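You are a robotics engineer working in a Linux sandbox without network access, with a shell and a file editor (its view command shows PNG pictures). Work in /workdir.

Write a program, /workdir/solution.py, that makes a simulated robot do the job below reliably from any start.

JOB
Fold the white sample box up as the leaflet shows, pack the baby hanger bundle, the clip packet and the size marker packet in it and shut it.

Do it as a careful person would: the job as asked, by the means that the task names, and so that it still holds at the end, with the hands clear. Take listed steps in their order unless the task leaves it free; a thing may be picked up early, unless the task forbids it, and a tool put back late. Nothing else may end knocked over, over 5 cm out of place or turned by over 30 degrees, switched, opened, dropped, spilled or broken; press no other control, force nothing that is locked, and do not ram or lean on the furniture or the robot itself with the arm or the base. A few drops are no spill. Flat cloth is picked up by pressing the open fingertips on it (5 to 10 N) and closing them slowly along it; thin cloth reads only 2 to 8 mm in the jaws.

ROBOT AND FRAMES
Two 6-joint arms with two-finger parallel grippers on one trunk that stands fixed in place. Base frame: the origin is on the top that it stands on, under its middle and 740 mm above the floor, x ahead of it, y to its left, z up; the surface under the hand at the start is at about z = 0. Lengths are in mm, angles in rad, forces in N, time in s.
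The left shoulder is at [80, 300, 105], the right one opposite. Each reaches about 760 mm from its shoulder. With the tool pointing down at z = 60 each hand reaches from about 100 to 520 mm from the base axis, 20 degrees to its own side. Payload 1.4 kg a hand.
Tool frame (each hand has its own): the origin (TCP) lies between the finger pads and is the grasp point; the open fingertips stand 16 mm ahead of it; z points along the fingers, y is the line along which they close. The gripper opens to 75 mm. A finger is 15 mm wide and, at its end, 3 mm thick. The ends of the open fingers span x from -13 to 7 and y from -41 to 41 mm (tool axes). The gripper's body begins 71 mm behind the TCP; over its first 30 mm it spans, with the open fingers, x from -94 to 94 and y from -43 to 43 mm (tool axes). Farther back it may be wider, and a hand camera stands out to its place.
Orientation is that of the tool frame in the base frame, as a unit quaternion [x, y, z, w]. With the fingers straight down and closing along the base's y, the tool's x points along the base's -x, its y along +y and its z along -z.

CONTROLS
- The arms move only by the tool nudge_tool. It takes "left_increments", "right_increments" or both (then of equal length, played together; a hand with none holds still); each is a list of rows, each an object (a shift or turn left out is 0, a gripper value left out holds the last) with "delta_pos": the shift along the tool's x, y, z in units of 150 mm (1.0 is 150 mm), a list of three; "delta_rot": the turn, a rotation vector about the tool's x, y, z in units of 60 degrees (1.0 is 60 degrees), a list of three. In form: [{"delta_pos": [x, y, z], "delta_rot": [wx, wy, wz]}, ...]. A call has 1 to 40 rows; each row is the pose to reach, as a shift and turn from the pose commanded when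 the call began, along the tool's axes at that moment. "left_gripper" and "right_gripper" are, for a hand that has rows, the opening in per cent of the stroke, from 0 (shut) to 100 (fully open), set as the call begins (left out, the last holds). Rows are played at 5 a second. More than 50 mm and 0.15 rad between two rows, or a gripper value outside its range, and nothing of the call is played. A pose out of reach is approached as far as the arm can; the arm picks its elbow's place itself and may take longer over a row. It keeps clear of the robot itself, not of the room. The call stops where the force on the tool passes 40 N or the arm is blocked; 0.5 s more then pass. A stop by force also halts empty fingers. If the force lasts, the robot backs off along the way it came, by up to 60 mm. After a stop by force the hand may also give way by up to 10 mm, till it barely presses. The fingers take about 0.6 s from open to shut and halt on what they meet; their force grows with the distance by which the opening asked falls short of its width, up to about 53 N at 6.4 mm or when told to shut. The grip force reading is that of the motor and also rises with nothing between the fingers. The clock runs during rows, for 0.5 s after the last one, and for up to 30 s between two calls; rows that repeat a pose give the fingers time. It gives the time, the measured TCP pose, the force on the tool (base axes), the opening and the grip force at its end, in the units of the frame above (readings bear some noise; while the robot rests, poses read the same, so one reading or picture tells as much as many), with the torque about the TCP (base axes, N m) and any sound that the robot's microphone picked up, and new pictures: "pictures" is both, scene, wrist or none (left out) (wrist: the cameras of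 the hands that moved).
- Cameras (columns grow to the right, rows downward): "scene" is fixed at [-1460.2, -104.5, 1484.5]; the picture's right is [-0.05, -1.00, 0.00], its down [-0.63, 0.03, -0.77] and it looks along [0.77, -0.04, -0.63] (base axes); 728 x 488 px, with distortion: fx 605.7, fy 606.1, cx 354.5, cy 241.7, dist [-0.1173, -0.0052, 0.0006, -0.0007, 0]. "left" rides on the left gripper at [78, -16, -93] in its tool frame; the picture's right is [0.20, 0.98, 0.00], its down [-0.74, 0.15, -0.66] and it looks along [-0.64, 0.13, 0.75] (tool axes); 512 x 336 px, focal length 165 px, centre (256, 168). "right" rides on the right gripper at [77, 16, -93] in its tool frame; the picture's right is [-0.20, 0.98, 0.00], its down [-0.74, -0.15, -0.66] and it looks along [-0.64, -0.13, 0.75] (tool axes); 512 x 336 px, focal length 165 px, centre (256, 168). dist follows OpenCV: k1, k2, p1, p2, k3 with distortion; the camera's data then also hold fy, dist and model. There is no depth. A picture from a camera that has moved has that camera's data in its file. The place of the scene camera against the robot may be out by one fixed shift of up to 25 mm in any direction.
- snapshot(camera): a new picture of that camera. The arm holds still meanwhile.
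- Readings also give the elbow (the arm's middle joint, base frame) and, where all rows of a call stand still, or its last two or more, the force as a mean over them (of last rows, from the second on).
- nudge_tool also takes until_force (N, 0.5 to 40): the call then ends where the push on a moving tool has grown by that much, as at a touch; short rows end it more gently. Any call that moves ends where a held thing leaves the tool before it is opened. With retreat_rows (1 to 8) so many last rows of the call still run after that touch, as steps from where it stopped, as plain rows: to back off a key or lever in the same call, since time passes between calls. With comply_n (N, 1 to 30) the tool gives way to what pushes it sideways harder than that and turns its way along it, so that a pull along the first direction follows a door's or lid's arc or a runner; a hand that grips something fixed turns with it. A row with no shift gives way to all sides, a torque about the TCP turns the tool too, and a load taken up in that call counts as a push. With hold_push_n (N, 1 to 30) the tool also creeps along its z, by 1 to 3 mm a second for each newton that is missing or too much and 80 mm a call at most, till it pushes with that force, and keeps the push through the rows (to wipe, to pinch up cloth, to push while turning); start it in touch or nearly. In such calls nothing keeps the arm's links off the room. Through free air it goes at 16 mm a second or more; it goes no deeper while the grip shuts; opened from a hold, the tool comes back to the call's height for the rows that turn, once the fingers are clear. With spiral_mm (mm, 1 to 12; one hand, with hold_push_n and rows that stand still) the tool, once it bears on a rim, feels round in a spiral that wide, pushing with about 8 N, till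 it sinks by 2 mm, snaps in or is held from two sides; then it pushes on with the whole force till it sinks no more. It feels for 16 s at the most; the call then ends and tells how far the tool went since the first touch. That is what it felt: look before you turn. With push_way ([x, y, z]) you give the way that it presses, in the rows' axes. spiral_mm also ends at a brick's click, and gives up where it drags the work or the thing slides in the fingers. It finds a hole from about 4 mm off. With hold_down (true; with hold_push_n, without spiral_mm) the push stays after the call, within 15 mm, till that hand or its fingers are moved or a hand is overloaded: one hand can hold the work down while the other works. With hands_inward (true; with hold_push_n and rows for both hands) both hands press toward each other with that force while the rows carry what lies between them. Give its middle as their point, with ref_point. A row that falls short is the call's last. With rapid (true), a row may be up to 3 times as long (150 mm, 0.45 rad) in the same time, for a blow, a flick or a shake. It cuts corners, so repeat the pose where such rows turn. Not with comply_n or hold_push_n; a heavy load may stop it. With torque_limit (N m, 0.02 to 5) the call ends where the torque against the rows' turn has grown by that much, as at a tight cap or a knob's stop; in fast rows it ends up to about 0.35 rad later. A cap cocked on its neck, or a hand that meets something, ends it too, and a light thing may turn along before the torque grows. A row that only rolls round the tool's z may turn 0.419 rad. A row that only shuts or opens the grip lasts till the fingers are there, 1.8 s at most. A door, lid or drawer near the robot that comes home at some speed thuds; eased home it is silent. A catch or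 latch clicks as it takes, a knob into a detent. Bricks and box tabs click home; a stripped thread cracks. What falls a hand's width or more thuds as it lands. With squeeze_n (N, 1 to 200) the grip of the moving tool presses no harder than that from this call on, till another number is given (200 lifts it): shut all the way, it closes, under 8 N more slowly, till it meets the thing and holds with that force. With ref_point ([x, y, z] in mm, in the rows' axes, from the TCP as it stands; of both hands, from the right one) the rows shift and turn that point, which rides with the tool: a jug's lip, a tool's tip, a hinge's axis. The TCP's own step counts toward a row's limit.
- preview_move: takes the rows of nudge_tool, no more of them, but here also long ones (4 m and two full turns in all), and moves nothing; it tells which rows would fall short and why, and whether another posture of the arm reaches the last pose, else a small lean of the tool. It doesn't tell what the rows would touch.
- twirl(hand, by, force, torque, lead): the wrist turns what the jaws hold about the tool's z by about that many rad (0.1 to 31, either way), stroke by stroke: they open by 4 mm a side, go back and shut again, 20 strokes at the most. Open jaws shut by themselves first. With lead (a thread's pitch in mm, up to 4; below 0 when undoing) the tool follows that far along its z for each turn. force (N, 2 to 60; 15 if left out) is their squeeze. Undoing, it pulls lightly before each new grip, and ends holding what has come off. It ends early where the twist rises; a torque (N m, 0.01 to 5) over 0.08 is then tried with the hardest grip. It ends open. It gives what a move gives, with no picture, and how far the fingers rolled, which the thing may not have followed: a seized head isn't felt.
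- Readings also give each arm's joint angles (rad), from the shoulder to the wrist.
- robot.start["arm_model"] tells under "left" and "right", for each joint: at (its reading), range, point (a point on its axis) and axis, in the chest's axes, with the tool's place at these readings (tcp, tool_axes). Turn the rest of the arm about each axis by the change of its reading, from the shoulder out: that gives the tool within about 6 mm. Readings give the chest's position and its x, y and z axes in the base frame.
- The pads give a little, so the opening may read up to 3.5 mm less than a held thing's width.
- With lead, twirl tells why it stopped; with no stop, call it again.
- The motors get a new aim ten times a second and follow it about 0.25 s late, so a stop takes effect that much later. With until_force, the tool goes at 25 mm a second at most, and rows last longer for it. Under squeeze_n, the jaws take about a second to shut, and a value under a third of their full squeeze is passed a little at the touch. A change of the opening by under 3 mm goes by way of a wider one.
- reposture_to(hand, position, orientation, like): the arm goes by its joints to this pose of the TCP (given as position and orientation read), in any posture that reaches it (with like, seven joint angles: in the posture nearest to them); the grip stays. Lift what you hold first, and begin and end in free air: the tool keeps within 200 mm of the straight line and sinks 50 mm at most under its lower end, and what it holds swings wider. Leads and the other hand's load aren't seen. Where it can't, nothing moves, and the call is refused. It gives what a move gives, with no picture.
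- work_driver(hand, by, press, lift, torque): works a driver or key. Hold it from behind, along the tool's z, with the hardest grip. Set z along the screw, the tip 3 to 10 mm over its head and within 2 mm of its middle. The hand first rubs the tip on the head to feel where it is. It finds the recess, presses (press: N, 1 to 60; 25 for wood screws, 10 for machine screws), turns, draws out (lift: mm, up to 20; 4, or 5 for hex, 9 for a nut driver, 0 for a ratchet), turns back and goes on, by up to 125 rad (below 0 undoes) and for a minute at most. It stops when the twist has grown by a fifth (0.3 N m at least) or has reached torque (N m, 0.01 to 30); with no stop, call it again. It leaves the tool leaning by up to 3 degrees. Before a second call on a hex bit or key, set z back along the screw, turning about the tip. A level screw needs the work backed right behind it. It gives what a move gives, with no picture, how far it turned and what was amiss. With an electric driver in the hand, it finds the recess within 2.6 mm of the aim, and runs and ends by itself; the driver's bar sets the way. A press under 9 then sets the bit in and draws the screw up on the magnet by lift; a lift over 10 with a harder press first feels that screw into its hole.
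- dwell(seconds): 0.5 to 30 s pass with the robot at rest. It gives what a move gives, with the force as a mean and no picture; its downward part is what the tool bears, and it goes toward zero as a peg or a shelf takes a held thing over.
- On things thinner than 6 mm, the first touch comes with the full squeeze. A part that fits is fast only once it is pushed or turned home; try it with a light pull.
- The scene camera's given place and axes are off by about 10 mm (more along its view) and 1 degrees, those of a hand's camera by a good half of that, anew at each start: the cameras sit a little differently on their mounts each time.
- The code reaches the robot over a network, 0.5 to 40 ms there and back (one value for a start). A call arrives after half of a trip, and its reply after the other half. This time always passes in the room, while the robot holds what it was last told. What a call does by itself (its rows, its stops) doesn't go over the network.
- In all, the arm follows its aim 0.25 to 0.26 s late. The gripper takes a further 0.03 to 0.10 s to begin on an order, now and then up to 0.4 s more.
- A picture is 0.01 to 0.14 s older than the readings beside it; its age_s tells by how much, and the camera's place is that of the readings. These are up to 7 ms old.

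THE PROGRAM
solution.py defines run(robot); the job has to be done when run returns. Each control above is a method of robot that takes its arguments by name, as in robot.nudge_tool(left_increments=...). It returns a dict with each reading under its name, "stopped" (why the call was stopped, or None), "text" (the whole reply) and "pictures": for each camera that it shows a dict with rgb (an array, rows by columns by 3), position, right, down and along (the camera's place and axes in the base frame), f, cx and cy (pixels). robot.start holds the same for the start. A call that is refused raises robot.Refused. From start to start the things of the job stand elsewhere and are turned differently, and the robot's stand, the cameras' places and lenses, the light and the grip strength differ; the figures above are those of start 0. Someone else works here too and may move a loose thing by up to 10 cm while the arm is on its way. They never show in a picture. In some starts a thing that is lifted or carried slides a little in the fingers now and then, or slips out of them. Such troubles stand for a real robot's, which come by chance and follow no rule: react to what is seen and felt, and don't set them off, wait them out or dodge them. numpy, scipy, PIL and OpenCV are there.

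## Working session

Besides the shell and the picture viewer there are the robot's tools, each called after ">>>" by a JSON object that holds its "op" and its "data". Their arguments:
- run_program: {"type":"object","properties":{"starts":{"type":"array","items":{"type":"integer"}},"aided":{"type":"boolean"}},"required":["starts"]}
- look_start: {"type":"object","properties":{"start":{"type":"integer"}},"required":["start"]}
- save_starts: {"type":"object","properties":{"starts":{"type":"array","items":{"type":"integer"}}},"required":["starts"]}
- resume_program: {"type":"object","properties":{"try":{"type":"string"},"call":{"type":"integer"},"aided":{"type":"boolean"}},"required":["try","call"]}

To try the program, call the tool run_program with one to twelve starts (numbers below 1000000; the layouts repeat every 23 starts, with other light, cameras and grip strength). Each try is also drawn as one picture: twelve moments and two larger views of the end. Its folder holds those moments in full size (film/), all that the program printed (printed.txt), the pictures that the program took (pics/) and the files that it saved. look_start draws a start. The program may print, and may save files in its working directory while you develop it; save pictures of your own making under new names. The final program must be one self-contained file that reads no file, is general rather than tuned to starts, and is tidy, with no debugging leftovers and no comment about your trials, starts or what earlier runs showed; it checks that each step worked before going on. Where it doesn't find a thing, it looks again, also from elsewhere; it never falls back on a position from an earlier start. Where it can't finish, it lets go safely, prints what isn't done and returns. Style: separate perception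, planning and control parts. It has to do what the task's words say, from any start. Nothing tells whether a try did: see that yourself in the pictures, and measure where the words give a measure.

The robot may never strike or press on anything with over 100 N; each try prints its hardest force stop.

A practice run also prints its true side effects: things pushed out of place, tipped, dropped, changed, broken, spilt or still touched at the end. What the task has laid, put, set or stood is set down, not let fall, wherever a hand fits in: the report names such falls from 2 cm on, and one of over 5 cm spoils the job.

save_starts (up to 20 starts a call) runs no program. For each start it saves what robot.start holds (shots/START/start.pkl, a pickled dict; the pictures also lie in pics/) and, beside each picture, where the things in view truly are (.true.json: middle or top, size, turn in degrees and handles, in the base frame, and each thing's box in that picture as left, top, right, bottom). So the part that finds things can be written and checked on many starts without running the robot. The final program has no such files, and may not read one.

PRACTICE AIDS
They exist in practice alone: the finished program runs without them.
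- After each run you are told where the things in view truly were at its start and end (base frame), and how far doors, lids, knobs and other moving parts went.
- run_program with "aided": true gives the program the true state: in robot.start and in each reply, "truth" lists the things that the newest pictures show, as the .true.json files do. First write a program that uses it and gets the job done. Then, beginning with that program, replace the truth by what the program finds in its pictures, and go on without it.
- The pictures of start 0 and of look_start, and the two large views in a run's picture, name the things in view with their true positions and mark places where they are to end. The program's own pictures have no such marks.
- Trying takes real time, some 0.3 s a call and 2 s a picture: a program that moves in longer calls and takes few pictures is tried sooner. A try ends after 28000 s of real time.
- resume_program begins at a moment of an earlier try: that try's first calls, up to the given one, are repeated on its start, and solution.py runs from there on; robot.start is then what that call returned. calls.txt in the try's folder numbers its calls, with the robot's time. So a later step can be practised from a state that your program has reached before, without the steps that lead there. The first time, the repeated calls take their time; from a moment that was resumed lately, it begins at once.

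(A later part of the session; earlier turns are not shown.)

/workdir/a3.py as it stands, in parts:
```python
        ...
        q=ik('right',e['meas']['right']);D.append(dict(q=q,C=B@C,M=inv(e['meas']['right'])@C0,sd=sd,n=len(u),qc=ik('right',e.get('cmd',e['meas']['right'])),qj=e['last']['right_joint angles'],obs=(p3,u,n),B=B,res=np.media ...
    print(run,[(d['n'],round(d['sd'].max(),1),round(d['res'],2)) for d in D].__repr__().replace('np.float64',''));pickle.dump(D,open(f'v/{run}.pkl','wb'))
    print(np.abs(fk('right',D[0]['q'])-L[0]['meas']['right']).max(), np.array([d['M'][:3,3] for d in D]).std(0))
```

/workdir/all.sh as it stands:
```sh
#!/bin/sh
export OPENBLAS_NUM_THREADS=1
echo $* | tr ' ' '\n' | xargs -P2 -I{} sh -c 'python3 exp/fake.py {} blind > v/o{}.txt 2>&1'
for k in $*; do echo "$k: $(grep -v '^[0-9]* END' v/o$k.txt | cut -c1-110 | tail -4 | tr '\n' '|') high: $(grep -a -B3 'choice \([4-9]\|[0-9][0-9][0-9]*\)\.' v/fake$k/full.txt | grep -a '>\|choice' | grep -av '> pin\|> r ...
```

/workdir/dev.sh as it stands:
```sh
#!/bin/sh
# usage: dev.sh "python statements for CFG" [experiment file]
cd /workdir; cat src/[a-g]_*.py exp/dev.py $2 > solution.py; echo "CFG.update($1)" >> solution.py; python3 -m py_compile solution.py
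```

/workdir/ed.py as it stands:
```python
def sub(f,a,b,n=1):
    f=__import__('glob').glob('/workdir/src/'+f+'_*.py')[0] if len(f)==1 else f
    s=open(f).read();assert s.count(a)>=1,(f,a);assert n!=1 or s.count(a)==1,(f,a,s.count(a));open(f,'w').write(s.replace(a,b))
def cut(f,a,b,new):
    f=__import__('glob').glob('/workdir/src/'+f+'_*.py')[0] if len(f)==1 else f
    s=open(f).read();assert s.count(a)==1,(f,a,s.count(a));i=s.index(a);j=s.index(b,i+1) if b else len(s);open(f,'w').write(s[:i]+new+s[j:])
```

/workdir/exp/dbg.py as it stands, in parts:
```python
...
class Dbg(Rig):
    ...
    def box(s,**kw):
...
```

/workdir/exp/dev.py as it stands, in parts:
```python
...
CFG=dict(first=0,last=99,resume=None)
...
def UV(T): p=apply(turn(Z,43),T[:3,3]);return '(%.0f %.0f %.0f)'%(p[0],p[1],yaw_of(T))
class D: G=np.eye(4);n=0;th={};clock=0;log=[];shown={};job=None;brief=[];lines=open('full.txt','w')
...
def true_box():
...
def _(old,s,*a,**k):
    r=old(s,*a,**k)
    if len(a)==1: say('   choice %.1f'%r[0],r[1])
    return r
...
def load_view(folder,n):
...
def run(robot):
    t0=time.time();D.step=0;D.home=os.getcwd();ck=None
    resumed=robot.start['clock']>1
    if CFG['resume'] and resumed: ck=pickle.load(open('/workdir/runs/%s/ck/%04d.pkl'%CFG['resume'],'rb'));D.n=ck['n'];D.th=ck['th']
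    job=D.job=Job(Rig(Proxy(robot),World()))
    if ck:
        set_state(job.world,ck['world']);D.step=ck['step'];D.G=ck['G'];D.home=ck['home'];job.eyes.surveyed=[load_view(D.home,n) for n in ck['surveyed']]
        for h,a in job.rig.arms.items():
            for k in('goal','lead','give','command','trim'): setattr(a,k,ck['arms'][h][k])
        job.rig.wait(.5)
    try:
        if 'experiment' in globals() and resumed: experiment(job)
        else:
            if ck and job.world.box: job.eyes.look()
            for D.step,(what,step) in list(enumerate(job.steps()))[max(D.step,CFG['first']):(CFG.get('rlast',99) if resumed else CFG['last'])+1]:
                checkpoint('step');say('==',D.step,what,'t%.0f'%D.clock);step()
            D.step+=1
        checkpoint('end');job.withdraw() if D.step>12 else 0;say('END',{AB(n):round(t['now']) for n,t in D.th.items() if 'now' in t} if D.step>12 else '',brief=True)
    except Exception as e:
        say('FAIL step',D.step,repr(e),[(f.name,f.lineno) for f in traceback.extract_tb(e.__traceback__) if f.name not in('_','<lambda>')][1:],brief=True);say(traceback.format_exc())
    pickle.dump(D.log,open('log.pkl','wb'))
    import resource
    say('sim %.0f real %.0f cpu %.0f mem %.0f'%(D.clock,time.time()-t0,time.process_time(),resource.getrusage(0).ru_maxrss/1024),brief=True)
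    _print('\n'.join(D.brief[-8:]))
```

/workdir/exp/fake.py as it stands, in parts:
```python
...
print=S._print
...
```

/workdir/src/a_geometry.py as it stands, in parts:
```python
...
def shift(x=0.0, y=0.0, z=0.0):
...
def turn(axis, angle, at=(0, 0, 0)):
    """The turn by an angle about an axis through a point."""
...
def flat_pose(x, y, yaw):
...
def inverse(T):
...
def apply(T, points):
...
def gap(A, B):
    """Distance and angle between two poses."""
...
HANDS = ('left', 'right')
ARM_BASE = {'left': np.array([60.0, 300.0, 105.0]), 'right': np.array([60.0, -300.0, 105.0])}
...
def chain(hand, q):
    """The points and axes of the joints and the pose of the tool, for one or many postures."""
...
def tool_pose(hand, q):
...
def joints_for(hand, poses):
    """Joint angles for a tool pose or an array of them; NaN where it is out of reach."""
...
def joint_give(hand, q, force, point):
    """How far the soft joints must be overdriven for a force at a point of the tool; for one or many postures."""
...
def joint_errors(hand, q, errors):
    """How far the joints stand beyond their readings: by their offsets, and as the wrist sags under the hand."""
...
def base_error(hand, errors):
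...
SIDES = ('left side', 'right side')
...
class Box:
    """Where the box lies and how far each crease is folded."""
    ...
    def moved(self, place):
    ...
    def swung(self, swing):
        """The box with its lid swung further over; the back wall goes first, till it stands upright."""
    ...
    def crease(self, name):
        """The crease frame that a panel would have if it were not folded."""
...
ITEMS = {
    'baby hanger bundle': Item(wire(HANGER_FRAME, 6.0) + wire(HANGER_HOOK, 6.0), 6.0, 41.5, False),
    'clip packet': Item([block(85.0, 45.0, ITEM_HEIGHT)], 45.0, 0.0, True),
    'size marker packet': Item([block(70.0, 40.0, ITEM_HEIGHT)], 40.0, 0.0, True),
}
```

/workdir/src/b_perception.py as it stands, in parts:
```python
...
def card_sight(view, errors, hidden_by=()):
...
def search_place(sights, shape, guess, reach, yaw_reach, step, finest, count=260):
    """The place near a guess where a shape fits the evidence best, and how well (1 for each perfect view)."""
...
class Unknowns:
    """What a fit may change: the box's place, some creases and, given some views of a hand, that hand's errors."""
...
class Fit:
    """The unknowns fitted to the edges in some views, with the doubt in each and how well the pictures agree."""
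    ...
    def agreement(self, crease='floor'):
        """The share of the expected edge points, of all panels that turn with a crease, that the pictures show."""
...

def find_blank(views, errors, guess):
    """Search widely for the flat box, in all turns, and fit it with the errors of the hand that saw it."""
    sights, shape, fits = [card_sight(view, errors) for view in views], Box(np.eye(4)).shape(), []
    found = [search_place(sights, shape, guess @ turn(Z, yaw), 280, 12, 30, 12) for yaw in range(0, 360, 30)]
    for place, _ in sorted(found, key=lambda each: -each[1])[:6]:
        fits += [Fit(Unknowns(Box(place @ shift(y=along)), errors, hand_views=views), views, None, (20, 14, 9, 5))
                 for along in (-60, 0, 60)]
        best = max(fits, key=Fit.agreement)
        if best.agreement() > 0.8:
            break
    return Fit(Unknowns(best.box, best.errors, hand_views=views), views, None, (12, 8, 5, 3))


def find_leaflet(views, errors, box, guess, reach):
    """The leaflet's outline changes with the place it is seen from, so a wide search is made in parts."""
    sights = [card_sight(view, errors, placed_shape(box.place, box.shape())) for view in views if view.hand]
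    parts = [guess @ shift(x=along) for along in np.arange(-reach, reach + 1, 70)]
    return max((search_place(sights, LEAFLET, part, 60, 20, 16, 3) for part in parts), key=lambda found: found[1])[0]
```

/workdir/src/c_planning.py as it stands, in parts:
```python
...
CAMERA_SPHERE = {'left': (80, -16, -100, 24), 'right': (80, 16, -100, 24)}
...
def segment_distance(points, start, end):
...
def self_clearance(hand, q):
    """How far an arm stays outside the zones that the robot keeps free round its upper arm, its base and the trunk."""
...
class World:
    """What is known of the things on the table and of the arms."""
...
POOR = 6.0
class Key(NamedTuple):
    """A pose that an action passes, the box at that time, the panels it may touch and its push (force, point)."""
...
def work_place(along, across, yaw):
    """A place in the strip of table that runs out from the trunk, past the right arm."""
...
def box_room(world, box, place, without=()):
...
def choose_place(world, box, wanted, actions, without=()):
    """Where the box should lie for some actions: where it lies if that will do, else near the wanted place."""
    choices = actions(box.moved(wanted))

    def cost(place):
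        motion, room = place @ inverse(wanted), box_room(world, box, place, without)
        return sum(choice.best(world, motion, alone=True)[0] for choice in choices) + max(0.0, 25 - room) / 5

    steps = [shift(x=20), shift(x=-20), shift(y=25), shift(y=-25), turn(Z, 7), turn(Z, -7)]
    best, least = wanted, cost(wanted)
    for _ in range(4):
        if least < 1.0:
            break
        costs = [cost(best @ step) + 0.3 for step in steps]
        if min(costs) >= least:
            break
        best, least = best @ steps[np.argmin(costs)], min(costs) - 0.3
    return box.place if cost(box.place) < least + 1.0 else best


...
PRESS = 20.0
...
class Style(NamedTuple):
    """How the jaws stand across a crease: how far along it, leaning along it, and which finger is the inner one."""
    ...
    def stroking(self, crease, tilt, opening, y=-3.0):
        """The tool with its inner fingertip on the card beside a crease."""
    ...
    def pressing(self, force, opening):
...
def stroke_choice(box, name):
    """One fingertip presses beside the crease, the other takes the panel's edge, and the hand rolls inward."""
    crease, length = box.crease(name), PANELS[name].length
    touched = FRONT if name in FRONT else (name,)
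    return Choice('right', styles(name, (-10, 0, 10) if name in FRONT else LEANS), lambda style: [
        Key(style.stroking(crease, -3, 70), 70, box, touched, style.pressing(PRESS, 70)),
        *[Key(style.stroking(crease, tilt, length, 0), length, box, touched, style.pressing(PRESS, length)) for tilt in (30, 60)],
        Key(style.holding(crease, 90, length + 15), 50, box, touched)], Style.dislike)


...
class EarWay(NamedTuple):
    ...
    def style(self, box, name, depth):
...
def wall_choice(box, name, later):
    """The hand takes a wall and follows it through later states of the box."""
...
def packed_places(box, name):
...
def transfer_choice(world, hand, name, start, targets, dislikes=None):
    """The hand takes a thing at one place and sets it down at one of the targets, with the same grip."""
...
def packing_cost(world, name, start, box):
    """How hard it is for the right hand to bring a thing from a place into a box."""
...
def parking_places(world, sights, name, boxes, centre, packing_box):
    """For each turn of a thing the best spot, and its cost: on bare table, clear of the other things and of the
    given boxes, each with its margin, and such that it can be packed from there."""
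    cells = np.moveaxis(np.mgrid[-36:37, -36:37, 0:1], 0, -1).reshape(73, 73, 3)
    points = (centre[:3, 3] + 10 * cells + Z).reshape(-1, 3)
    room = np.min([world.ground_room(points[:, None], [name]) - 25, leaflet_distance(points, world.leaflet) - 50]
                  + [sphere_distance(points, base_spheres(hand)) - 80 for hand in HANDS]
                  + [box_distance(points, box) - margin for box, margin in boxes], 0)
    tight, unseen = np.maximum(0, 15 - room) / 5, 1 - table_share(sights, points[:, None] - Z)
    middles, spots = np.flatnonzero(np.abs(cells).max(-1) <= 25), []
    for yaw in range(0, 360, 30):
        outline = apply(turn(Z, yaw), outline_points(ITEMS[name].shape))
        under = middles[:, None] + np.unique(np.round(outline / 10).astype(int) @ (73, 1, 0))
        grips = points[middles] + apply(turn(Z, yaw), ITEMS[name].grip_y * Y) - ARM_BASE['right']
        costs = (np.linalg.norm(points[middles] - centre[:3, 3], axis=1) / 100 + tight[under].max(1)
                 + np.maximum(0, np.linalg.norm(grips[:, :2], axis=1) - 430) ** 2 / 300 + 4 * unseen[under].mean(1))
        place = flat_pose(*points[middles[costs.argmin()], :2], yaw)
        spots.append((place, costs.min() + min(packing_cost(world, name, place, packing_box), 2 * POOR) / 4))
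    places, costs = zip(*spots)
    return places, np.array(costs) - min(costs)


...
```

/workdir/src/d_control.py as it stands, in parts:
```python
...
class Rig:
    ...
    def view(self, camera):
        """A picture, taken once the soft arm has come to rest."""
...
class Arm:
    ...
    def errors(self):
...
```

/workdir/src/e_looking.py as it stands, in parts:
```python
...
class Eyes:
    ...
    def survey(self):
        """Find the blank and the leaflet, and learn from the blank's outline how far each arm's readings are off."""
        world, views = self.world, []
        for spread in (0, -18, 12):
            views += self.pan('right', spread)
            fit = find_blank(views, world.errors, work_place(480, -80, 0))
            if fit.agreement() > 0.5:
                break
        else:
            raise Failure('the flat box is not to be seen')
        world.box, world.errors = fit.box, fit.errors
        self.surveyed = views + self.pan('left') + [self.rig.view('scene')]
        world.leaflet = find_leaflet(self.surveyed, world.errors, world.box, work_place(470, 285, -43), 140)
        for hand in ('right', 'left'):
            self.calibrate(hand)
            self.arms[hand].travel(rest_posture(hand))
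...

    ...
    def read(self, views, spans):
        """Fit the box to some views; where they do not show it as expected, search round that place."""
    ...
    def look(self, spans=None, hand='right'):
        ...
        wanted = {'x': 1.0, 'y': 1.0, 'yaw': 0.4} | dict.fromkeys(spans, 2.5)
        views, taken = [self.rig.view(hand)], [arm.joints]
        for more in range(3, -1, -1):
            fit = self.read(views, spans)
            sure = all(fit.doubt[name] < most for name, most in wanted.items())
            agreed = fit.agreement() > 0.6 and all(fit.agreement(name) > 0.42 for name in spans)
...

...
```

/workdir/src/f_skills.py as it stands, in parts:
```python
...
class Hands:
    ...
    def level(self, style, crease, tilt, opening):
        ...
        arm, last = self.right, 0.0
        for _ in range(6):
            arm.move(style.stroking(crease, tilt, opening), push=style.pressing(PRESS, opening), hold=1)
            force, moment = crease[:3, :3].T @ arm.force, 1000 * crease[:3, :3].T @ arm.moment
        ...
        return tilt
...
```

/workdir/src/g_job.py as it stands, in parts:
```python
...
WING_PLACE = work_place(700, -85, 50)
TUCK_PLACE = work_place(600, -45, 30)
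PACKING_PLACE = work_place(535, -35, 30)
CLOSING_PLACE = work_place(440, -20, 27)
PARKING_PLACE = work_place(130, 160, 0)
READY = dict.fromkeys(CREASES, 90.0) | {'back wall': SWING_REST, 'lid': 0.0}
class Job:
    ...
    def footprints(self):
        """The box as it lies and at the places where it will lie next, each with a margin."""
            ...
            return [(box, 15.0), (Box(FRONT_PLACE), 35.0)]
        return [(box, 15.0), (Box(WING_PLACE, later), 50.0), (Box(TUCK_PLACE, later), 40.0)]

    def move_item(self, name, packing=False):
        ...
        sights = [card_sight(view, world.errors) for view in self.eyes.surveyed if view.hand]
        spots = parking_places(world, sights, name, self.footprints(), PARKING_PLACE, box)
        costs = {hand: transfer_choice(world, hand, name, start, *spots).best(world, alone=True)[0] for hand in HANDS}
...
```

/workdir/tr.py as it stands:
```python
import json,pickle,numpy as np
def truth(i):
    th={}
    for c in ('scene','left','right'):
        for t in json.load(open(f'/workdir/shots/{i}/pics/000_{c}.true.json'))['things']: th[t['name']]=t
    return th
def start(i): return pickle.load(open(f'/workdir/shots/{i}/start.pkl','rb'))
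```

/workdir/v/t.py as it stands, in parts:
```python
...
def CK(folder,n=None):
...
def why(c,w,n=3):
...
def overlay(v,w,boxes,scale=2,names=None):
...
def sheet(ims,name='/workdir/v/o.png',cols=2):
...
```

```bash
cd /workdir && python3 - <<'E'
from ed import *
sub('e',"""        views, taken = [self.rig.view(hand)], [arm.joints]
        for more in range(3, -1, -1):
            fit = self.read(views, spans)
""","""        views, taken, earlier = [self.rig.view(hand)], [arm.joints], []
        for more in range(3, -1, -1):
            refits = [Fit(Unknowns(each.box, world.errors, each.creases), views, world.leaflet, (6, 4, 2)) for each in earlier]
            fit = max([self.read(views, spans)] + refits, key=lambda each: each.agreement() - 0.02 * (each in refits))
            earlier = [fit]
""")
E
./dev.sh "last=12"; grep -av travel runs/068_start7/full.txt | head -12 | cut -c1-220; ls runs/068_start7/views runs/068_start7/ck; sed -n 20,117p src/b_perception.py
```

```text
1 == 0 find the box and the things t1
24  leaflet (390 206 -49) (398 220 -49)
54  calibrated right [ 0.   0.   0.3  5.1 -1.3 -1.6 -0.2  0.   0.4 -1.3 -5.3 -5.8 -0.4 -0.2  0.   0.   0.  -2.5] err(-17.2 16.2 179.5) 
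73 FAIL step 0 Failure('the pictures of the left hand do not agree on where the box is') [('find_all', 2694), ('survey', 2081), ('calibrate', 2112)]
73 Traceback (most recent call last):
  File "solution.py", line 2977, in run
    checkpoint('step');say('==',D.step,what,'t%.0f'%D.clock);step()
                                                             ~~~~^^
  File "solution.py", line 2694, in find_all
    self.eyes.survey()
    ~~~~~~~~~~~~~~~~^^
  File "solution.py", line 2081, in survey
runs/068_start7/ck:
0001.pkl

runs/068_start7/views:
0004.pkl
0007.pkl
0010.pkl
0013.pkl
0016.pkl
0019.pkl
0022.pkl
0024.pkl
0027.pkl
0030.pkl
0033.pkl
0036.pkl
0039.pkl
0042.pkl
0045.pkl
0048.pkl
0051.pkl
0054.pkl
0058.pkl
0061.pkl
0064.pkl
0067.pkl
0070.pkl
0073.pkl
class View:
    """A picture with its camera; for a hand's camera also the joint angles that were read."""

    def __init__(self, picture, screens, hand=None, joints=None, opening=0.0):
        self.rgb, self.screens, self.hand, self.joints = picture['rgb'], screens, hand, joints
        self.size = np.array(self.rgb.shape[1::-1])
        self.focal = np.array([picture['f'], picture.get('fy', picture['f'])])
        self.centre = np.array([picture['cx'], picture['cy']]) - 0.5
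        self.radial = np.array(picture.get('dist', np.zeros(2)))[:2]
        axes = np.stack([picture['right'], picture['down'], picture['along']], 1)
        self.given = pose(Rotation.from_matrix(axes).as_matrix(), picture['position'])
        self.free = np.ones(self.rgb.shape[:2], np.uint8)
        if hand:
            self.mount = inverse(tool_pose(hand, joints)) @ self.given
            self.hide_gripper(opening)
        self.blue = self.rgb[..., 2].astype(np.float32)
        self.off_table = self.rgb[..., 0] - 0.45 * self.blue

    def hide_gripper(self, opening):
        self.free = np.ones_like(self.free)
        for side in (1, -1):
            pixels = self.project(self.mount, (FINGER_CORNERS + (0, opening / 2, 0)) * (1, side, 1))[0]
            cv2.fillConvexPoly(self.free, cv2.convexHull(pixels.astype(np.int32)), 0)
        cv2.rectangle(self.free, (110, 262), (402, 336), 0, -1)
        self.free = cv2.erode(self.free, cv2.getStructuringElement(cv2.MORPH_ELLIPSE, (27, 27)))

    def imagined(self, joints, screens):
        """The same camera at another posture."""
        other = copy.copy(self)
        other.joints, other.screens = joints, screens
        return other

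    def camera(self, errors):
        """The true pose of the camera, given each hand's errors."""
        if not self.hand:
            return self.given
        error = errors[self.hand]
        tool = tool_pose(self.hand, self.joints + joint_errors(self.hand, self.joints, error))
        return base_error(self.hand, error) @ tool @ self.mount @ small_motion(error[6:12])

    def error_screws(self, camera):
        """How the camera moves with each of its hand's errors."""
        points, axes, _ = chain(self.hand, self.joints)
        return np.vstack([screws(axes, points), frame_screws(camera), frame_screws(shift(*ARM_BASE[self.hand]))])

    def slopes(self, camera, points, normals):
        """How far points move in the picture along given directions there, as factors of a screw's six numbers."""
        local = (points - camera[:3, 3]) @ camera[:3, :3]
        across = normals * self.focal / local[:, 2:]
        gradient = np.c_[across, -(across * local[:, :2]).sum(1) / local[:, 2]] @ camera[:3, :3].T
        return np.c_[np.cross(points, gradient), gradient]

    def project(self, camera, points):
        local = (points - camera[:3, 3]) @ camera[:3, :3]
        flat = local[..., :2] / np.maximum(local[..., 2:], 1.0)
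        if self.radial.any():
            squared = np.minimum((flat ** 2).sum(-1, keepdims=True), 1.0)
            flat = flat * (1 + self.radial[0] * squared + self.radial[1] * squared ** 2)
        return flat * self.focal + self.centre, local[..., 2]

    def rays(self, camera, pixels):
        flat = seen = (np.asarray(pixels, float) - self.centre) / self.focal
        for _ in range(5 if self.radial.any() else 0):
            squared = (flat ** 2).sum(-1, keepdims=True)
            flat = seen / (1 + self.radial[0] * squared + self.radial[1] * squared ** 2)
        return unit(np.concatenate([flat, np.ones_like(flat[..., :1])], -1)) @ camera[:3, :3].T

    def usable(self, pixels, depth, border=6):
        inside = (depth > 15) & (pixels > border).all(-1) & (pixels < self.size - 1 - border).all(-1)
        index = np.where(inside[..., None], pixels, 0).astype(int)
        return inside & (self.free[index[..., 1], index[..., 0]] > 0)

    def screened(self, camera, rays):
        """Which rays meet a part of the robot."""
        offsets = self.screens[:, :3] - camera[:3, 3]
        along = rays @ offsets.T
        return ((along > 0) & ((offsets ** 2).sum(1) - along ** 2 < self.screens[:, 3] ** 2)).any(-1)

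    def open_mask(self, camera, hidden_by=(), step=4):
        """The pixels that neither the robot nor the given slabs (with their frames) cover."""
        grid = np.stack(np.meshgrid(*[np.arange(step / 2, size, step) for size in self.size]), -1)
        rays = self.rays(camera, grid.reshape(-1, 2))
        covered = self.screened(camera, rays)
        for frame, slab in hidden_by:
            covered |= np.isfinite(slab.depth(frame, camera[:3, 3], rays))
        mask = (~covered).reshape(grid.shape[:2]).astype(np.uint8)
        return cv2.resize(mask, tuple(self.size), interpolation=cv2.INTER_NEAREST) * self.free

    def tints(self):
        """Colour and brightness of each pixel, reckoned from those of the table."""
        logs = np.log(cv2.GaussianBlur(self.rgb.astype(np.float32), (0, 0), 0.6) + 3)
        red, green, blue = np.moveaxis(logs, -1, 0)
        tints = np.stack([red - blue, green - (red + blue) / 2, logs.mean(-1)], -1)
        plain = tints[::4, ::4][(np.abs(tints[::4, ::4, 1]) < 0.2) & (tints[::4, ::4, 2] > 3.5)]
        bluest = np.percentile(plain[:, 0], 3) if len(plain) else 0.0
        table = np.median(plain[plain[:, 0] < bluest + 0.22], 0) if bluest < -0.12 else USUAL_TABLE
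        return tints - table.astype(np.float32)
```

```bash
cd /workdir && cat v/h.py - > v/t.py <<'E'
F='/workdir/runs/068_start7';views=[load_view(F,n) for n in (4,7,10,13)];w=World()
D.th=pickle.load(open(F+'/views/0024.pkl','rb'))['th'];tb=true_box();print(UV(tb.place))
sights, shape, fits = [card_sight(view, w.errors) for view in views], Box(np.eye(4)).shape(), []
guess=work_place(480,-80,0)
found = [search_place(sights, shape, guess @ turn(Z, yaw), 280, 12, 30, 12) for yaw in range(0, 360, 30)]
for place, sc in sorted(found, key=lambda each: -each[1])[:8]:
    fs=[Fit(Unknowns(Box(place @ shift(y=along)), w.errors, hand_views=views), views, None, (20, 14, 9, 5)) for along in (-60, 0, 60)]
    print(UV(place),round(sc,2),[(UV(f.box.place),round(f.agreement(),2),round(f.weights.sum())) for f in fs])
f=find_blank(views,w.errors,guess);print(UV(f.box.place),f.agreement(),f.weights.sum())
g=Fit(Unknowns(tb, w.errors, hand_views=views), views, None, (20, 14, 9, 5,3));print(g.agreement(),g.weights.sum())
w.errors=g.errors
sheet([overlay(v,w,[f.box,g.box],1) for v in views])
E
OPENBLAS_NUM_THREADS=1 python3 v/t.py | sed 's/np.float64//g'
```

```text
(523 -98 57)
(573 -83 43) 0.88 [('(619 -83 43)', (0.13), 393), ('(548 -110 39)', (0.16), 399), ('(519 -83 51)', (0.26), 388)]
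(552 -87 37) 0.81 [('(598 -79 46)', (0.17), 386), ('(551 -109 40)', (0.15), 373), ('(511 -86 48)', (0.22), 389)]
(501 -77 -121) 0.79 [('(444 -90 -124)', (0.27), 467), ('(505 -54 -118)', (0.37), 493), ('(513 -109 -123)', (0.66), 418)]
(595 -80 3) 0.72 [('(637 -108 0)', (0.07), 420), ('(591 -99 3)', (0.06), 437), ('(545 -67 6)', (0.08), 476)]
(548 -91 -109) 0.72 [('(489 -100 -105)', (0.1), 476), ('(513 -112 -123)', (0.62), 418), ('(571 -91 -115)', (0.18), 437)]
(510 -85 -129) 0.72 [('(456 -81 -124)', (0.26), 440), ('(518 -88 -131)', (0.23), 440), ('(514 -110 -123)', (0.66), 418)]
(573 -83 69) 0.68 [('(606 -89 64)', (0.12), 450), ('(513 -115 57)', (0.76), 425), ('(511 -115 57)', (0.99), 430)]
(526 -111 171) 0.65 [('(521 -69 172)', (0.06), 418), ('(511 -90 179)', (0.08), 440), ('(540 -164 170)', (0.09), 446)]
(511 -113 -123) 0.6521493582056819 417.69145215591124
0.9930577826484787 429.1385874417381
```

View /workdir/v/o.png

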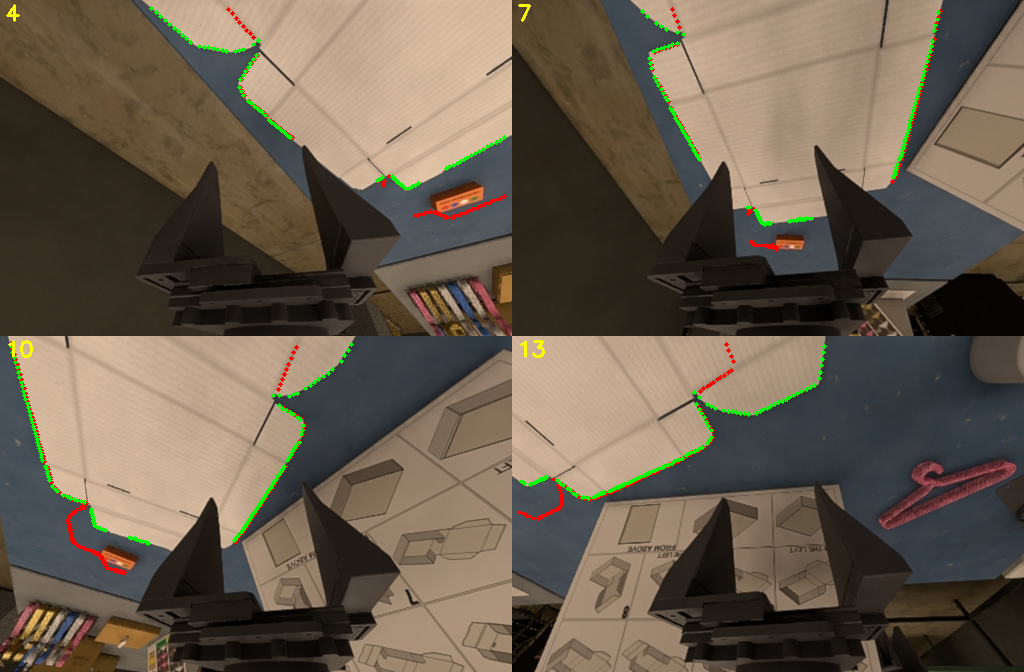

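```bash
cd /workdir && python3 - <<'E'
from ed import *
cut('b','def find_blank','def find_leaflet','''def find_blank(views, errors, guess):
    """Search widely for the flat box, in all turns, and fit it with the errors of the hand that saw it. Its sides and
    ears look the same after a half turn, so that is always tried too."""
    def fitted(place):
        return Fit(Unknowns(Box(place), errors, hand_views=views), views, None, (20, 14, 9, 5))

    sights, shape, fits = [card_sight(view, errors) for view in views], Box(np.eye(4)).shape(), []
    found = [search_place(sights, shape, guess @ turn(Z, yaw), 280, 12, 30, 12) for yaw in range(0, 360, 30)]
    for place, _ in sorted(found, key=lambda each: -each[1]):
        near = max((fitted(place @ shift(y=along)) for along in (-60, 0, 60)), key=Fit.agreement)
        fits += [near, fitted(near.box.place @ turn(Z, 180))]
        best = max(fits, key=Fit.agreement)
        if best.agreement() > 0.82:
            break
    return Fit(Unknowns(best.box, best.errors, hand_views=views), views, None, (12, 8, 5, 3))


''')
sub('e',"""            if fit.agreement() > 0.5:
                break
""","""            if fit.agreement() > (0.75 if len(views) < 12 else 0.5):
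                break
""")
E
./dev.sh "last=12"; cat v/h.py - > v/t.py <<'E'
import time
for F in sorted(glob.glob('/workdir/runs/068_start*'))+sorted(glob.glob('/workdir/runs/059_start*')):
    ns=sorted(int(f[-8:-4]) for f in glob.glob(F+'/views/*'))
    views=[load_view(F,n) for n in ns[:4]];w=World();t=time.time()
    D.th=pickle.load(open(F+'/views/%04d.pkl'%ns[7],'rb'))['th'];tb=true_box()
    f=find_blank(views,w.errors,work_place(480,-80,0));print(F[14:],UV(tb.place),'%.0f %.0f'%gap(tb.place,f.box.place),'%.2f %.0f'%(f.agreement(),f.weights.sum()),'%.0fs'%(time.time()-t),end=' | ')
E
OPENBLAS_NUM_THREADS=1 python3 v/t.py; ./all.sh 8 13 15 19
```

```text
068_start0 (478 -157 54) 12 0 0.93 308 12s | 068_start1 (448 -91 43) 5 0 0.99 380 11s | 068_start10 (476 -140 31) 8 0 0.94 384 11s | 068_start13 (481 -83 64) 6 1 0.99 388 13s | 068_start15 (431 -96 30) 4 1 0.99 393 13s | 068_start17 (468 -128 56) 12 0 0.99 354 12s | 068_start20 (468 -82 41) 6 0 0.99 424 11s | 068_start3 (550 -23 46) 12 1 0.99 437 12s | 068_start4 (513 -108 65) 6 1 0.89 355 11s | 068_start6 (422 -85 -144) 9 1 0.99 440 12s | 068_start7 (523 -98 57) 22 0 0.99 429 12s | 068_start9 (401 9 37) 12 1 0.99 333 11s | 059_start12 (449 -12 53) 7 0 0.99 347 12s | 059_start2 (486 -68 74) 3 0 0.98 453 12s | 059_start20 (468 -82 41) 5 0 0.99 422 11s | 059_start5 (559 -133 41) 3 1 0.99 366 11s | 059_start8 (473 -87 28) 7 0 0.99 401 12s | 8: 527 sim 968 real 93 cpu 92 mem 119| high: :2000.0; :2000.0; :2000.0; :2000.0; :16.9; :7.6; :1000.1; :1000.1; :1000.1; :7.5; :2000.0; :10.3; :7.2; :7.2; 
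13: 452 trying again, as no free path for the right arm|452 trying again, as no free path for the right arm|452 FAIL step 11 Failure('8 tries did not do it') [('pack', 2871), ('until', 2727)]|452 sim 814 real 120 cpu 115 mem 181| high: :2000.0; :1000.4; :2000.0; :15.2; :14.4; :21.3; :12.1; :18.0; :17.3; :13.9; :12.0; :1000.1; :1000.1; :1000.1; :2000.0; :15.1; :26.1; :12.1; :14.4; :21.3; :12.1; :18.0; :17.3; :13.9; :12.0; :1000.1; :1000.1; :1000.1; :2000.0; :15.1; :24.1; :12.1; :14.4; :21.3; :12.1; :18.0; :17.3; :13.9; :12.0; :1000.1; :1000.1; :1000.1; :2000.0; :15.1; :24.1; :12.1; transfer right baby:12.1; back_off left :12.1; transfer right baby:13.6; back_off left :12.1; transfer right baby:15.1; back_off left :12.1; transfer right baby:16.0; back_off left :12.1; transfer right baby:16.6; 
15: 523 sim 956 real 87 cpu 85 mem 163| high: :2000.0; :2000.0; :1000.2; :2000.0; :2000.0; :8.2; :1000.4; :1000.4; 
19: 527 sim 980 real 84 cpu 82 mem 123| high: :2000.0; :1000.3; :2000.0; :2000.0; :6.1; :16.9; :7.8; :24.1; :2000.0; :23.1; :8.1; :2000.0; :10.0; :10.0; :2000.0; 
```

```bash
cd /workdir && grep -a -A400 "== 10" v/fake13/full.txt | grep -a ">\|check\|trying\|==" | grep -av "rest\|back_off" | head -14 | cut -c1-170; cat v/h.py - > v/t.py <<'E'
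w,ck=CK('/workdir/v/fake13',452)
print(UV(w.box.place),UV(w.leaflet),{n:UV(p) for n,p in w.items.items()})
n='baby hanger bundle'
why(transfer_choice(w,'right',n,w.items[n],packed_places(w.box,n)),w,3)
E
OPENBLAS_NUM_THREADS=1 python3 v/t.py | sed 's/np.float64//g'
```

```text
397 == 10 fold the back wall up t716
397  > slide (532 -55 37)
403  > raise_lid
407  > swing_lid  84.0
423 == 11 pack the things t762
424  > transfer left baby hanger bundle  
433  > transfer left baby hanger bundle  
442  > transfer left baby hanger bundle  
452  > transfer right baby hanger bundle 
452 trying again, as no free path for the right arm
452  > transfer right baby hanger bundle 
452 trying again, as no free path for the right arm
452  > transfer right baby hanger bundle 
452 trying again, as no free path for the right arm
(532 -55 37) (458 267 -30) {'baby hanger bundle': '(67 183 60)', 'clip packet': '(26 356 -54)', 'size marker packet': '(157 131 0)'}
(Style(along=0, lean=-12, flip=0), 0) cost [5.8 6.2 0.  0. ] margin [22. 39. 26. 44.]
    q [79. 30. 73. 66. -4. 19.] clear [-3, -5, 15, 13] own [  7.   7. 104.  83.]
(Style(along=0, lean=0, flip=0), 0) cost [8.1 7.3 0.2 0.4] margin [ 2. 20. 18. 36.]
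    q [78. 44. 50. 86.  0. 18.] clear [-12, -12, 9, 6] own [ 15.  15. 102. 104.]
(Style(along=0, lean=-25, flip=0), 0) cost [ 5.8 10.5  0.   5.8] margin [42. 58. 32. 39.]
    q [-19. -12. 122.  56.  21. -54.] clear [3, -1, 20, -4] own [-3. -3. 98. 59.]
```

```bash
cd /workdir && python3 - <<'E'
from ed import *
cut('c',"        grips = points[middles] + apply(turn(Z, yaw)","    places, costs = zip(*spots)","""        grips, base = (points[middles] + apply(turn(Z, yaw), ITEMS[name].grip_y * Y))[:, :2], ARM_BASE['right'][:2]
        costs = (np.linalg.norm(points[middles] - centre[:3, 3], axis=1) / 100 + tight[under].max(1) + 4 * unseen[under].mean(1)
                 + np.maximum(0, np.linalg.norm(grips - base, axis=1) - 440) ** 2 / 300
                 + np.maximum(0, 150 - segment_distance(np.zeros(2), base, grips)) / 15)
        for _ in range(2):
            place = flat_pose(*points[middles[costs.argmin()], :2], yaw)
            spots.append((place, costs.min() + min(packing_cost(world, name, place, packing_box), 2 * POOR) / 3))
            costs[np.linalg.norm(points[middles] - place[:3, 3], axis=1) < 35] = np.inf
""")
sub('c','For each turn of a thing the best spot, and its cost: on bare table','For each turn of a thing the best spots, and their costs: on bare table')
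sub('g',"""        return [(box, 15.0), (Box(WING_PLACE, later), 50.0), (Box(TUCK_PLACE, later), 40.0)]
""","""        return [(box, 15.0), (Box(WING_PLACE, later), 50.0), (Box(TUCK_PLACE, later), 40.0),
                (Box(PACKING_PLACE, READY).swung(0), 65.0)]
""")
sub('g',"PARKING_PLACE = work_place(130, 160, 0)","PARKING_PLACE = work_place(150, 225, 0)\nRELAY_PLACE = work_place(125, 140, 0)")
sub('g',"self.footprints(), PARKING_PLACE, box)","self.footprints(), RELAY_PLACE if packing else PARKING_PLACE, box)")
E
sed -i 's/if len(a)==1: say/if len(a)==1 and traceback.extract_stack()[-3].name=="choose": say/' exp/dev.py
./dev.sh "last=12"; ./all.sh 13 8;  for k in 13 8; do grep -a -A900 "== 8" v/fake$k/full.txt | grep -a "> transfer\|> drag\|check\|trying\|== 11" | cut -c1-100; done; sed -n 1,200p exp/fake.py | head -60
```

```text
13: 377 LIMIT right [ 30.3 -11.2] ['stroke', 'roll_up']|388 LIMIT right [30.6 -8.1] ['stroke', 'roll_up', 'persist']|389 LIMIT right [31.2 -8.7] ['stroke', 'roll_up']|546 sim 1022 real 103 cpu 102 mem 179| high: 
8: 527 sim 966 real 94 cpu 91 mem 119| high: 
254  > drag right size marker packet
258  > transfer right size marker packet  
422 == 11 pack the things t757
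423  > transfer left baby hanger bundle  
433  > transfer right baby hanger bundle 
443  > transfer left clip packet  
453  > transfer right clip packet 
465  > transfer left size marker packet  
475  > transfer right size marker packet 
254  > drag right size marker packet
258  > transfer right size marker packet  
416 == 11 pack the things t750
417  > transfer left baby hanger bundle  
427  > transfer right baby hanger bundle 
437  > transfer left clip packet  
447  > transfer right clip packet 
456  > transfer right size marker packet 
# kinematic stand-in robot with rendered pictures: python3 exp/fake.py START [blind]
import sys,os,traceback,copy;sys.path.insert(0,'/workdir')
k=int(sys.argv[1]);blind='blind' in sys.argv;os.makedirs(f'/workdir/v/fake{k}',exist_ok=True);os.chdir(f'/workdir/v/fake{k}')
import solution as S,numpy as np,cv2
from solution import *
from tr import truth,start
print=S._print
def P(t): return flat_pose(*t['centre'][:2],t['yaw'])
class Fake:
    class Refused(Exception): pass
    def __init__(s):
        s.start=dict(start(k));t=truth(k);s.r={a:b for a,b in s.start.items() if a!='pictures'};s.r['stopped']=None;s.r['text']=''
        s.box=Box(P(t['white sample box']));s.leaflet=P(t['leaflet']) if 'leaflet' in t else work_place(500,260,-43);s.items={n:P(t[n]) for n in ITEMS}
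        rg=np.random.default_rng(k);s.err={h:USUAL_ERRORS+rg.uniform(-1.8,1.8,18)*ERROR_SPREAD*(not blind) for h in HANDS};s.mount={};s.cmd={}
        for h in HANDS:
            s.cmd[h]=s.T(h);p=s.start['pictures'][h];s.mount[h]=inverse(s.T(h))@pose(Rotation.from_matrix(np.stack([p['right'],p['down'],p['along']],1)).as_matrix(),p['position'])
    def T(s,h): return pose(Rotation.from_quat(s.r[h+'_orientation']).as_matrix(),s.r[h+'_position'])
    def out(s):
        if S.D.job and (S.D.step>0 or S.CFG['resume']): w=S.D.job.world;s.box=w.box;s.items|=w.items
        tr=[dict(name='white sample box',centre=s.box.place[:3,3],yaw=yaw_of(s.box.place),tilt=0)]+[dict(name=n,now=a) for n,a in s.box.angles.items()]+[dict(name=n,centre=T[:3,3],yaw=yaw_of(T)) for n,T in (s.items|{'leaflet':s.leaflet}).items()]
        return dict(s.r,truth=tr)
    def snapshot(s,camera):
        o=s.out();p=dict(s.start['pictures'][camera])
        if camera in HANDS and not blind:
            G=s.T(camera)@s.mount[camera];p.update(position=G[:3,3],right=G[:3,0],down=G[:3,1],along=G[:3,2])
            q=joints_for(camera,s.T(camera));E=s.err[camera];C=base_error(camera,E)@tool_pose(camera,q+joint_errors(camera,q,E))@s.mount[camera]@small_motion(E[6:12])
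            g=np.stack(np.meshgrid(np.arange(512),np.arange(336)),-1).reshape(-1,2);rays=unit(np.c_[(g-(255.5,167.5))/p['f'],np.ones(len(g))])@C[:3,:3].T
            d=np.where(rays[:,2]<0,-C[2,3]/rays[:,2],1e5);im=np.where((d<1500)[:,None],(72,90,104),(60,55,45)).astype(float)
            col={'baby hanger bundle':(150,75,102),'clip packet':(70,125,80),'size marker packet':(190,110,56)}
            for sh,c in [(placed_shape(s.box.place,s.box.shape()),(205,200,182)),(placed_shape(s.leaflet,LEAFLET),(205,200,182))]+[(placed_shape(T,ITEMS[n].shape),col[n]) for n,T in s.items.items()]:
                for f,sl in sh:
                    pts=apply(f,sl.outline);m=pts.mean(0)-C[:3,3];r=np.linalg.norm(pts-pts.mean(0),axis=1).max()+10;al=rays@m;ix=np.flatnonzero(m@m-al**2<r*r)
                    e=sl.depth(f,C[:3,3],rays[ix]);hit=e<d[ix];ix=ix[hit];d[ix]=e[hit]
                    z=apply(inverse(f),C[:3,3]+rays[ix]*e[hit,None])[:,2];im[ix]=np.array(c)*np.where((np.abs(z)<1.49)&isinstance(sl,Panel),.55,.85+.15*abs(f[2,2]))[:,None]
            p['rgb']=cv2.GaussianBlur(im.reshape(336,512,3),(0,0),.8).astype(np.uint8)
        return dict(o,pictures={camera:p})
    def dwell(s,seconds): s.r['clock']+=seconds;return s.out()
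    def nudge_tool(s,**a):
        names=[f.name for f in traceback.extract_stack()];s.r['text']=''
        for h in HANDS:
            if h+'_increments' in a:
                L=T0=s.cmd[h];rows=a[h+'_increments'];assert len(rows)<=40;s.r['clock']+=len(rows)*.2+.5;worst=(99,99)
                for w in rows:
                    T=T0@pose(Rotation.from_rotvec(np.array(w['delta_rot'])*np.pi/3).as_matrix(),np.array(w['delta_pos'])*150);d,an=gap(L,T);assert d<50 and an<8.59,(d,an);L=T
                    q=joints_for(h,T);worst=np.minimum(worst,(joint_margin(q),self_clearance(h,q)))
                if worst[0]<.05 or worst[1]<-3: S.say('LIMIT',h,worst,[n for n in names if n in vars(Hands) or n in vars(Eyes)],brief=True)
                s.cmd[h]=T;A=S.D.job.rig.arms[h];T=tool_pose(h,A.goal-joint_errors(h,A.goal,A.errors))
                s.r[h+'_position']=T[:3,3];s.r[h+'_orientation']=Rotation.from_matrix(T[:3,:3]).as_quat()
                if h+'_gripper' in a:
                    g=a[h+'_gripper']*.75
                    if g==0: g=52 if 'roll_up' in names or 'break_front' in names else {'b':6,'c':45,'s':40}[Fake.held[0]] if 'transfer' in names else 3
                    if 'roll_up' in names and a.get('squeeze_n')==17: g=54
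                    s.r[h+'_grip_width']=g
                    if g==10.2: s.r['text']='heard: click, click'
        return s.out()
@patch(Hands,'transfer')
def _(old,s,arm,name,*a): Fake.held=name;old(s,arm,name,*a)
@patch(Hands,'roll_inner_wall')
def _(old,s): old(s);s.expect({n:89.5 for n in FRONT+FRONT_EARS+SIDES})
f=Fake()
```

```bash
cd /workdir && sed -i "s/if g==10.2: s.r\['text'\]='heard: click, click'/if 'press_wall_top' in names and g<9.1: s.r['text']='heard: click, click'/; s/if 'roll_up' in names and a.get/if g==3 and 'roll_inner_wall' in names: g=9\n                    if 'roll_up' in names and a.get/" exp/fake.py; awk '$1>=352&&$1<=380' v/fake13/full.txt | grep -av "travel" | cut -c1-120 | tail -22
```

```text
361   r:slide:2535 tip[-64 123 35] e[0 0 0]0d F[1 0 0] g3.0 
362   r:slide:2537 tip[-112 0 35] e[0 0 0]0d F[1 0 0] g28.0 (600 -45 37)
363   r:slide:2538 tip[-112 0 87] e[0 0 0]0d F[1 0 0] g28.0 
363  > stroke tuck
363    choice 1.8 Style(along=28, lean=-15, flip=0)
365   r:roll_up:2358 tip[28 357 23] e[0 0 0]0d F[1 0 0] g62.1 
366   r:land:2070 tip[28 351 -1] e[0 0 0]0d F[1 0 0] g62.1 
367   r:level:2342 tip[28 351 2] e[0 0 0]0d F[1 0 0] g62.1 
368   r:roll_up:2365 tip[28 346 2] e[0 0 0]0d F[1 0 0] g54.0 
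368 LIMIT right [30.7 -9.4] ['stroke', 'roll_up']
369   r:roll_up:2369 tip[28 344 14] e[0 0 0]0d F[1 0 0] g54.0 
371   r:roll_up:2380 tip[28 344 14] e[0 0 0]0d F[1 0 0] g54.0 
372   r:roll_up:2383 tip[28 354 26] e[0 0 0]0d F[1 0 0] g75.0 
373   r:roll_up:2385 tip[28 357 26] e[0 0 0]0d F[1 0 0] g75.0 
374   r:roll_up:2358 tip[28 357 26] e[0 0 0]0d F[1 0 0] g69.6 
375   r:land:2070 tip[28 355 -2] e[0 0 0]0d F[1 0 0] g69.6 
376   r:level:2342 tip[28 355 1] e[0 0 0]0d F[1 0 0] g69.6 
377   r:roll_up:2365 tip[28 346 2] e[0 0 0]0d F[1 0 0] g54.0 
377 LIMIT right [ 30.3 -11.2] ['stroke', 'roll_up']
378   r:roll_up:2369 tip[28 343 14] e[0 0 0]0d F[1 0 0] g54.0 
379   r:roll_up:2373 tip[28 342 23] e[0 0 0]0d F[1 0 0] g54.0 
380   r:roll_up:2373 tip[28 337 27] e[0 0 0]0d F[1 0 0] g54.0 
```

```bash
cd /workdir && cat v/h.py - > v/t.py <<'E'
w,ck=CK('/workdir/v/fake13',363)
box=w.box;c=stroke_choice(box,'tuck');print(UV(box.place),UV(w.leaflet));why(c,w,2)
st=Style(28,-15,0);cr=box.crease('tuck')
for t in (-3,2,8,15,25,30,45):
    T=st.stroking(cr,t,52);q=joints_for('right',inverse(base_error('right',w.errors['right']))@T);g=joint_give('right',q,*st.pressing(PRESS,50));q=q-joint_errors('right',q,w.errors['right'])
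    out=[]
    for qq in (q,q+g):
        points,_,tool=chain('right',qq)
        marks = np.array([(*CAMERA_SPHERE['right'][:3], 72, 92), (-94, 0, -88, 124, 135), (0, 0, -88, 104, 115),(0, 40, 0, 80, 92), (0, -40, 0, 80, 92)], float)
        pl=apply(tool,marks[:,:3]);out+=[np.degrees(qq).round(),self_clearance('right',qq).round(),(segment_distance(pl,points[1],points[2])-marks[:,3]).round(),(segment_distance(pl,ARM_BASE['right']-150*Z,ARM_BASE['right'])-marks[:,4]).round()]
    print(t,out[1],*out[4:])
for u,v,y in((600,-45,30),(600,-45,37),(620,-45,37),(620,-30,30),(640,-45,30),(620,-45,22),(640,-30,22),(660,-45,30)):
    b=box.moved(work_place(u,v,y));print(u,v,y,'%.1f'%stroke_choice(b,'tuck').best(w)[0],stroke_choice(b,'tuck').best(w)[1],round(box_room(w,b,b.place)),'slide %.1f'%min(wall_choice(b,n,[]).best(w)[0] for n in SIDES))
E
OPENBLAS_NUM_THREADS=1 python3 v/t.py | sed 's/np.float64//g'
```

```text
(600 -45 37) (458 267 -30)
Style(along=28, lean=-15, flip=0) cost [0.3 0.8 0.4 0. ] margin [35. 37. 25. 34.]
    q [  2.  20. 127.  63.  56. -42.] clear [23, 18, 7, 73] own [28. 16. 30. 28.]
Style(along=0, lean=0, flip=0) cost [0.  0.  6.4 0. ] margin [38. 31. 12. 22.]
    q [  5.  27. 120.  76.  47. -51.] clear [26, 21, -6, 66] own [28. 16. 33. 26.]
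-3 25.0 [ 46.  -9. 144.  39.  -1.   9.] 3.0 [  8. 116.  45. 122. 110.] [  3. 124.  51.  94.  80.]
2 22.0 [ 41.  -9. 144.  40.   3.   5.] -2.0 [  2. 113.  42. 117. 109.] [ -2. 122.  49.  91.  79.]
8 19.0 [ 36. -10. 144.  40.   8.   1.] -6.0 [ -3. 112.  40. 114. 109.] [ -6. 121.  48.  90.  79.]
15 17.0 [ 30.  -9. 143.  41.  14.  -4.] -7.0 [ -4. 114.  42. 112. 113.] [ -7. 123.  49.  91.  81.]
25 16.0 [ 22.  -5. 142.  41.  22. -11.] -2.0 [  0. 121.  49. 114. 122.] [ -2. 130.  56.  96.  90.]
30 16.0 [ 18.  -3. 140.  41.  25. -15.] 3.0 [  5. 126.  55. 116. 129.] [  3. 135.  62.  99.  96.]
45 21.0 [  8.   8. 135.  44.  35. -29.] 25.0 [ 32. 145.  78. 125. 154.] [ 25. 152.  82. 108. 116.]
600 -45 30 0.4 Style(along=-28, lean=0, flip=0) -17 slide 0.0
600 -45 37 1.8 Style(along=28, lean=-15, flip=0) 14 slide 0.0
620 -45 37 1.6 Style(along=28, lean=-15, flip=0) 17 slide 0.0
620 -30 30 0.5 Style(along=-55, lean=0, flip=0) -28 slide 0.0
640 -45 30 0.4 Style(along=-28, lean=0, flip=0) -15 slide 0.0
620 -45 22 1.0 Style(along=-28, lean=-15, flip=0) -53 slide 0.0
640 -30 22 0.8 Style(along=-55, lean=-15, flip=0) -62 slide 0.0
660 -45 30 0.4 Style(along=-28, lean=0, flip=0) -11 slide 0.1
```

```bash
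cd /workdir && python3 - <<'E'
from ed import *
sub('c',"""        *[Key(style.stroking(crease, tilt, length, 0), length, box, touched, style.pressing(PRESS, length)) for tilt in (30, 60)],
""","""        *[Key(style.stroking(crease, tilt, length, y), length, box, touched, style.pressing(PRESS, length))
          for tilt, y in ((12, -3), (32, 0), (60, 0))],
""")
sub('c',"""    for _ in range(4):
        if least < 1.0:""","""    for _ in range(6):
        if least < 1.0:""")
E
./dev.sh "last=12"; ./all.sh 13 22;  for k in 13 22; do grep -a -B14 -A1 "> stroke tuck" v/fake$k/full.txt | grep -a "> slide\|choice"; done
```

```text
13: 552 sim 1038 real 135 cpu 119 mem 179| high: 
22: 535 sim 995 real 109 cpu 100 mem 127| high: transfer left clip:5.4; 
363  > slide (666 -86 30)
369    choice 1.2 Style(along=28, lean=-15, flip=0)
390    choice 1.2 Style(along=28, lean=-15, flip=0)
359  > slide (642 -79 30)
365    choice 1.0 Style(along=28, lean=-15, flip=0)
386    choice 1.0 Style(along=28, lean=-15, flip=0)
```

```bash
cd /workdir && python3 - <<'E'
from ed import *
sub('exp/dev.py',"""    if CFG['resume'] and resumed: ck=pickle.load(open('/workdir/runs/%s/ck/%04d.pkl'%CFG['resume'],'rb'));D.n=ck['n'];D.th=ck['th']
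""","""    if CFG['resume'] and resumed:
        rs=CFG['resume'] if isinstance(CFG['resume'],list) else [CFG['resume']];cks=[pickle.load(open('/workdir/runs/%s/ck/%04d.pkl'%r[:2],'rb')) for r in rs]
        i=np.argmin([sum(np.linalg.norm(tool_pose(h,c['arms'][h]['read'])[:3,3]-robot.start[h+'_position']) for h in HANDS) for c in cks]);ck=cks[i];D.n=ck['n'];D.th=ck['th']
        if len(rs[i])>2: CFG['rlast']=rs[i][2]
""")
E
ls runs/068_start20/ck | tail -5; ls runs/068_start0/ck | tail -12; ./dev.sh "last=12,resume=[('068_start20',845,12),('068_start0',514,6)]"; sed -n 843,847p runs/068_start20/calls.txt | cut -c1-100
```

```text
0851.pkl
0872.pkl
0878.pkl
0899.pkl
0905.pkl
0349.pkl
0364.pkl
0380.pkl
0398.pkl
0399.pkl
0419.pkl
0442.pkl
0457.pkl
0460.pkl
0505.pkl
0514.pkl
0537.pkl
843 1564.1 s nudge_tool
844 1565.2 s dwell
845 1565.2 s snapshot
846 1570.0 s nudge_tool
847 1571.1 s dwell
```

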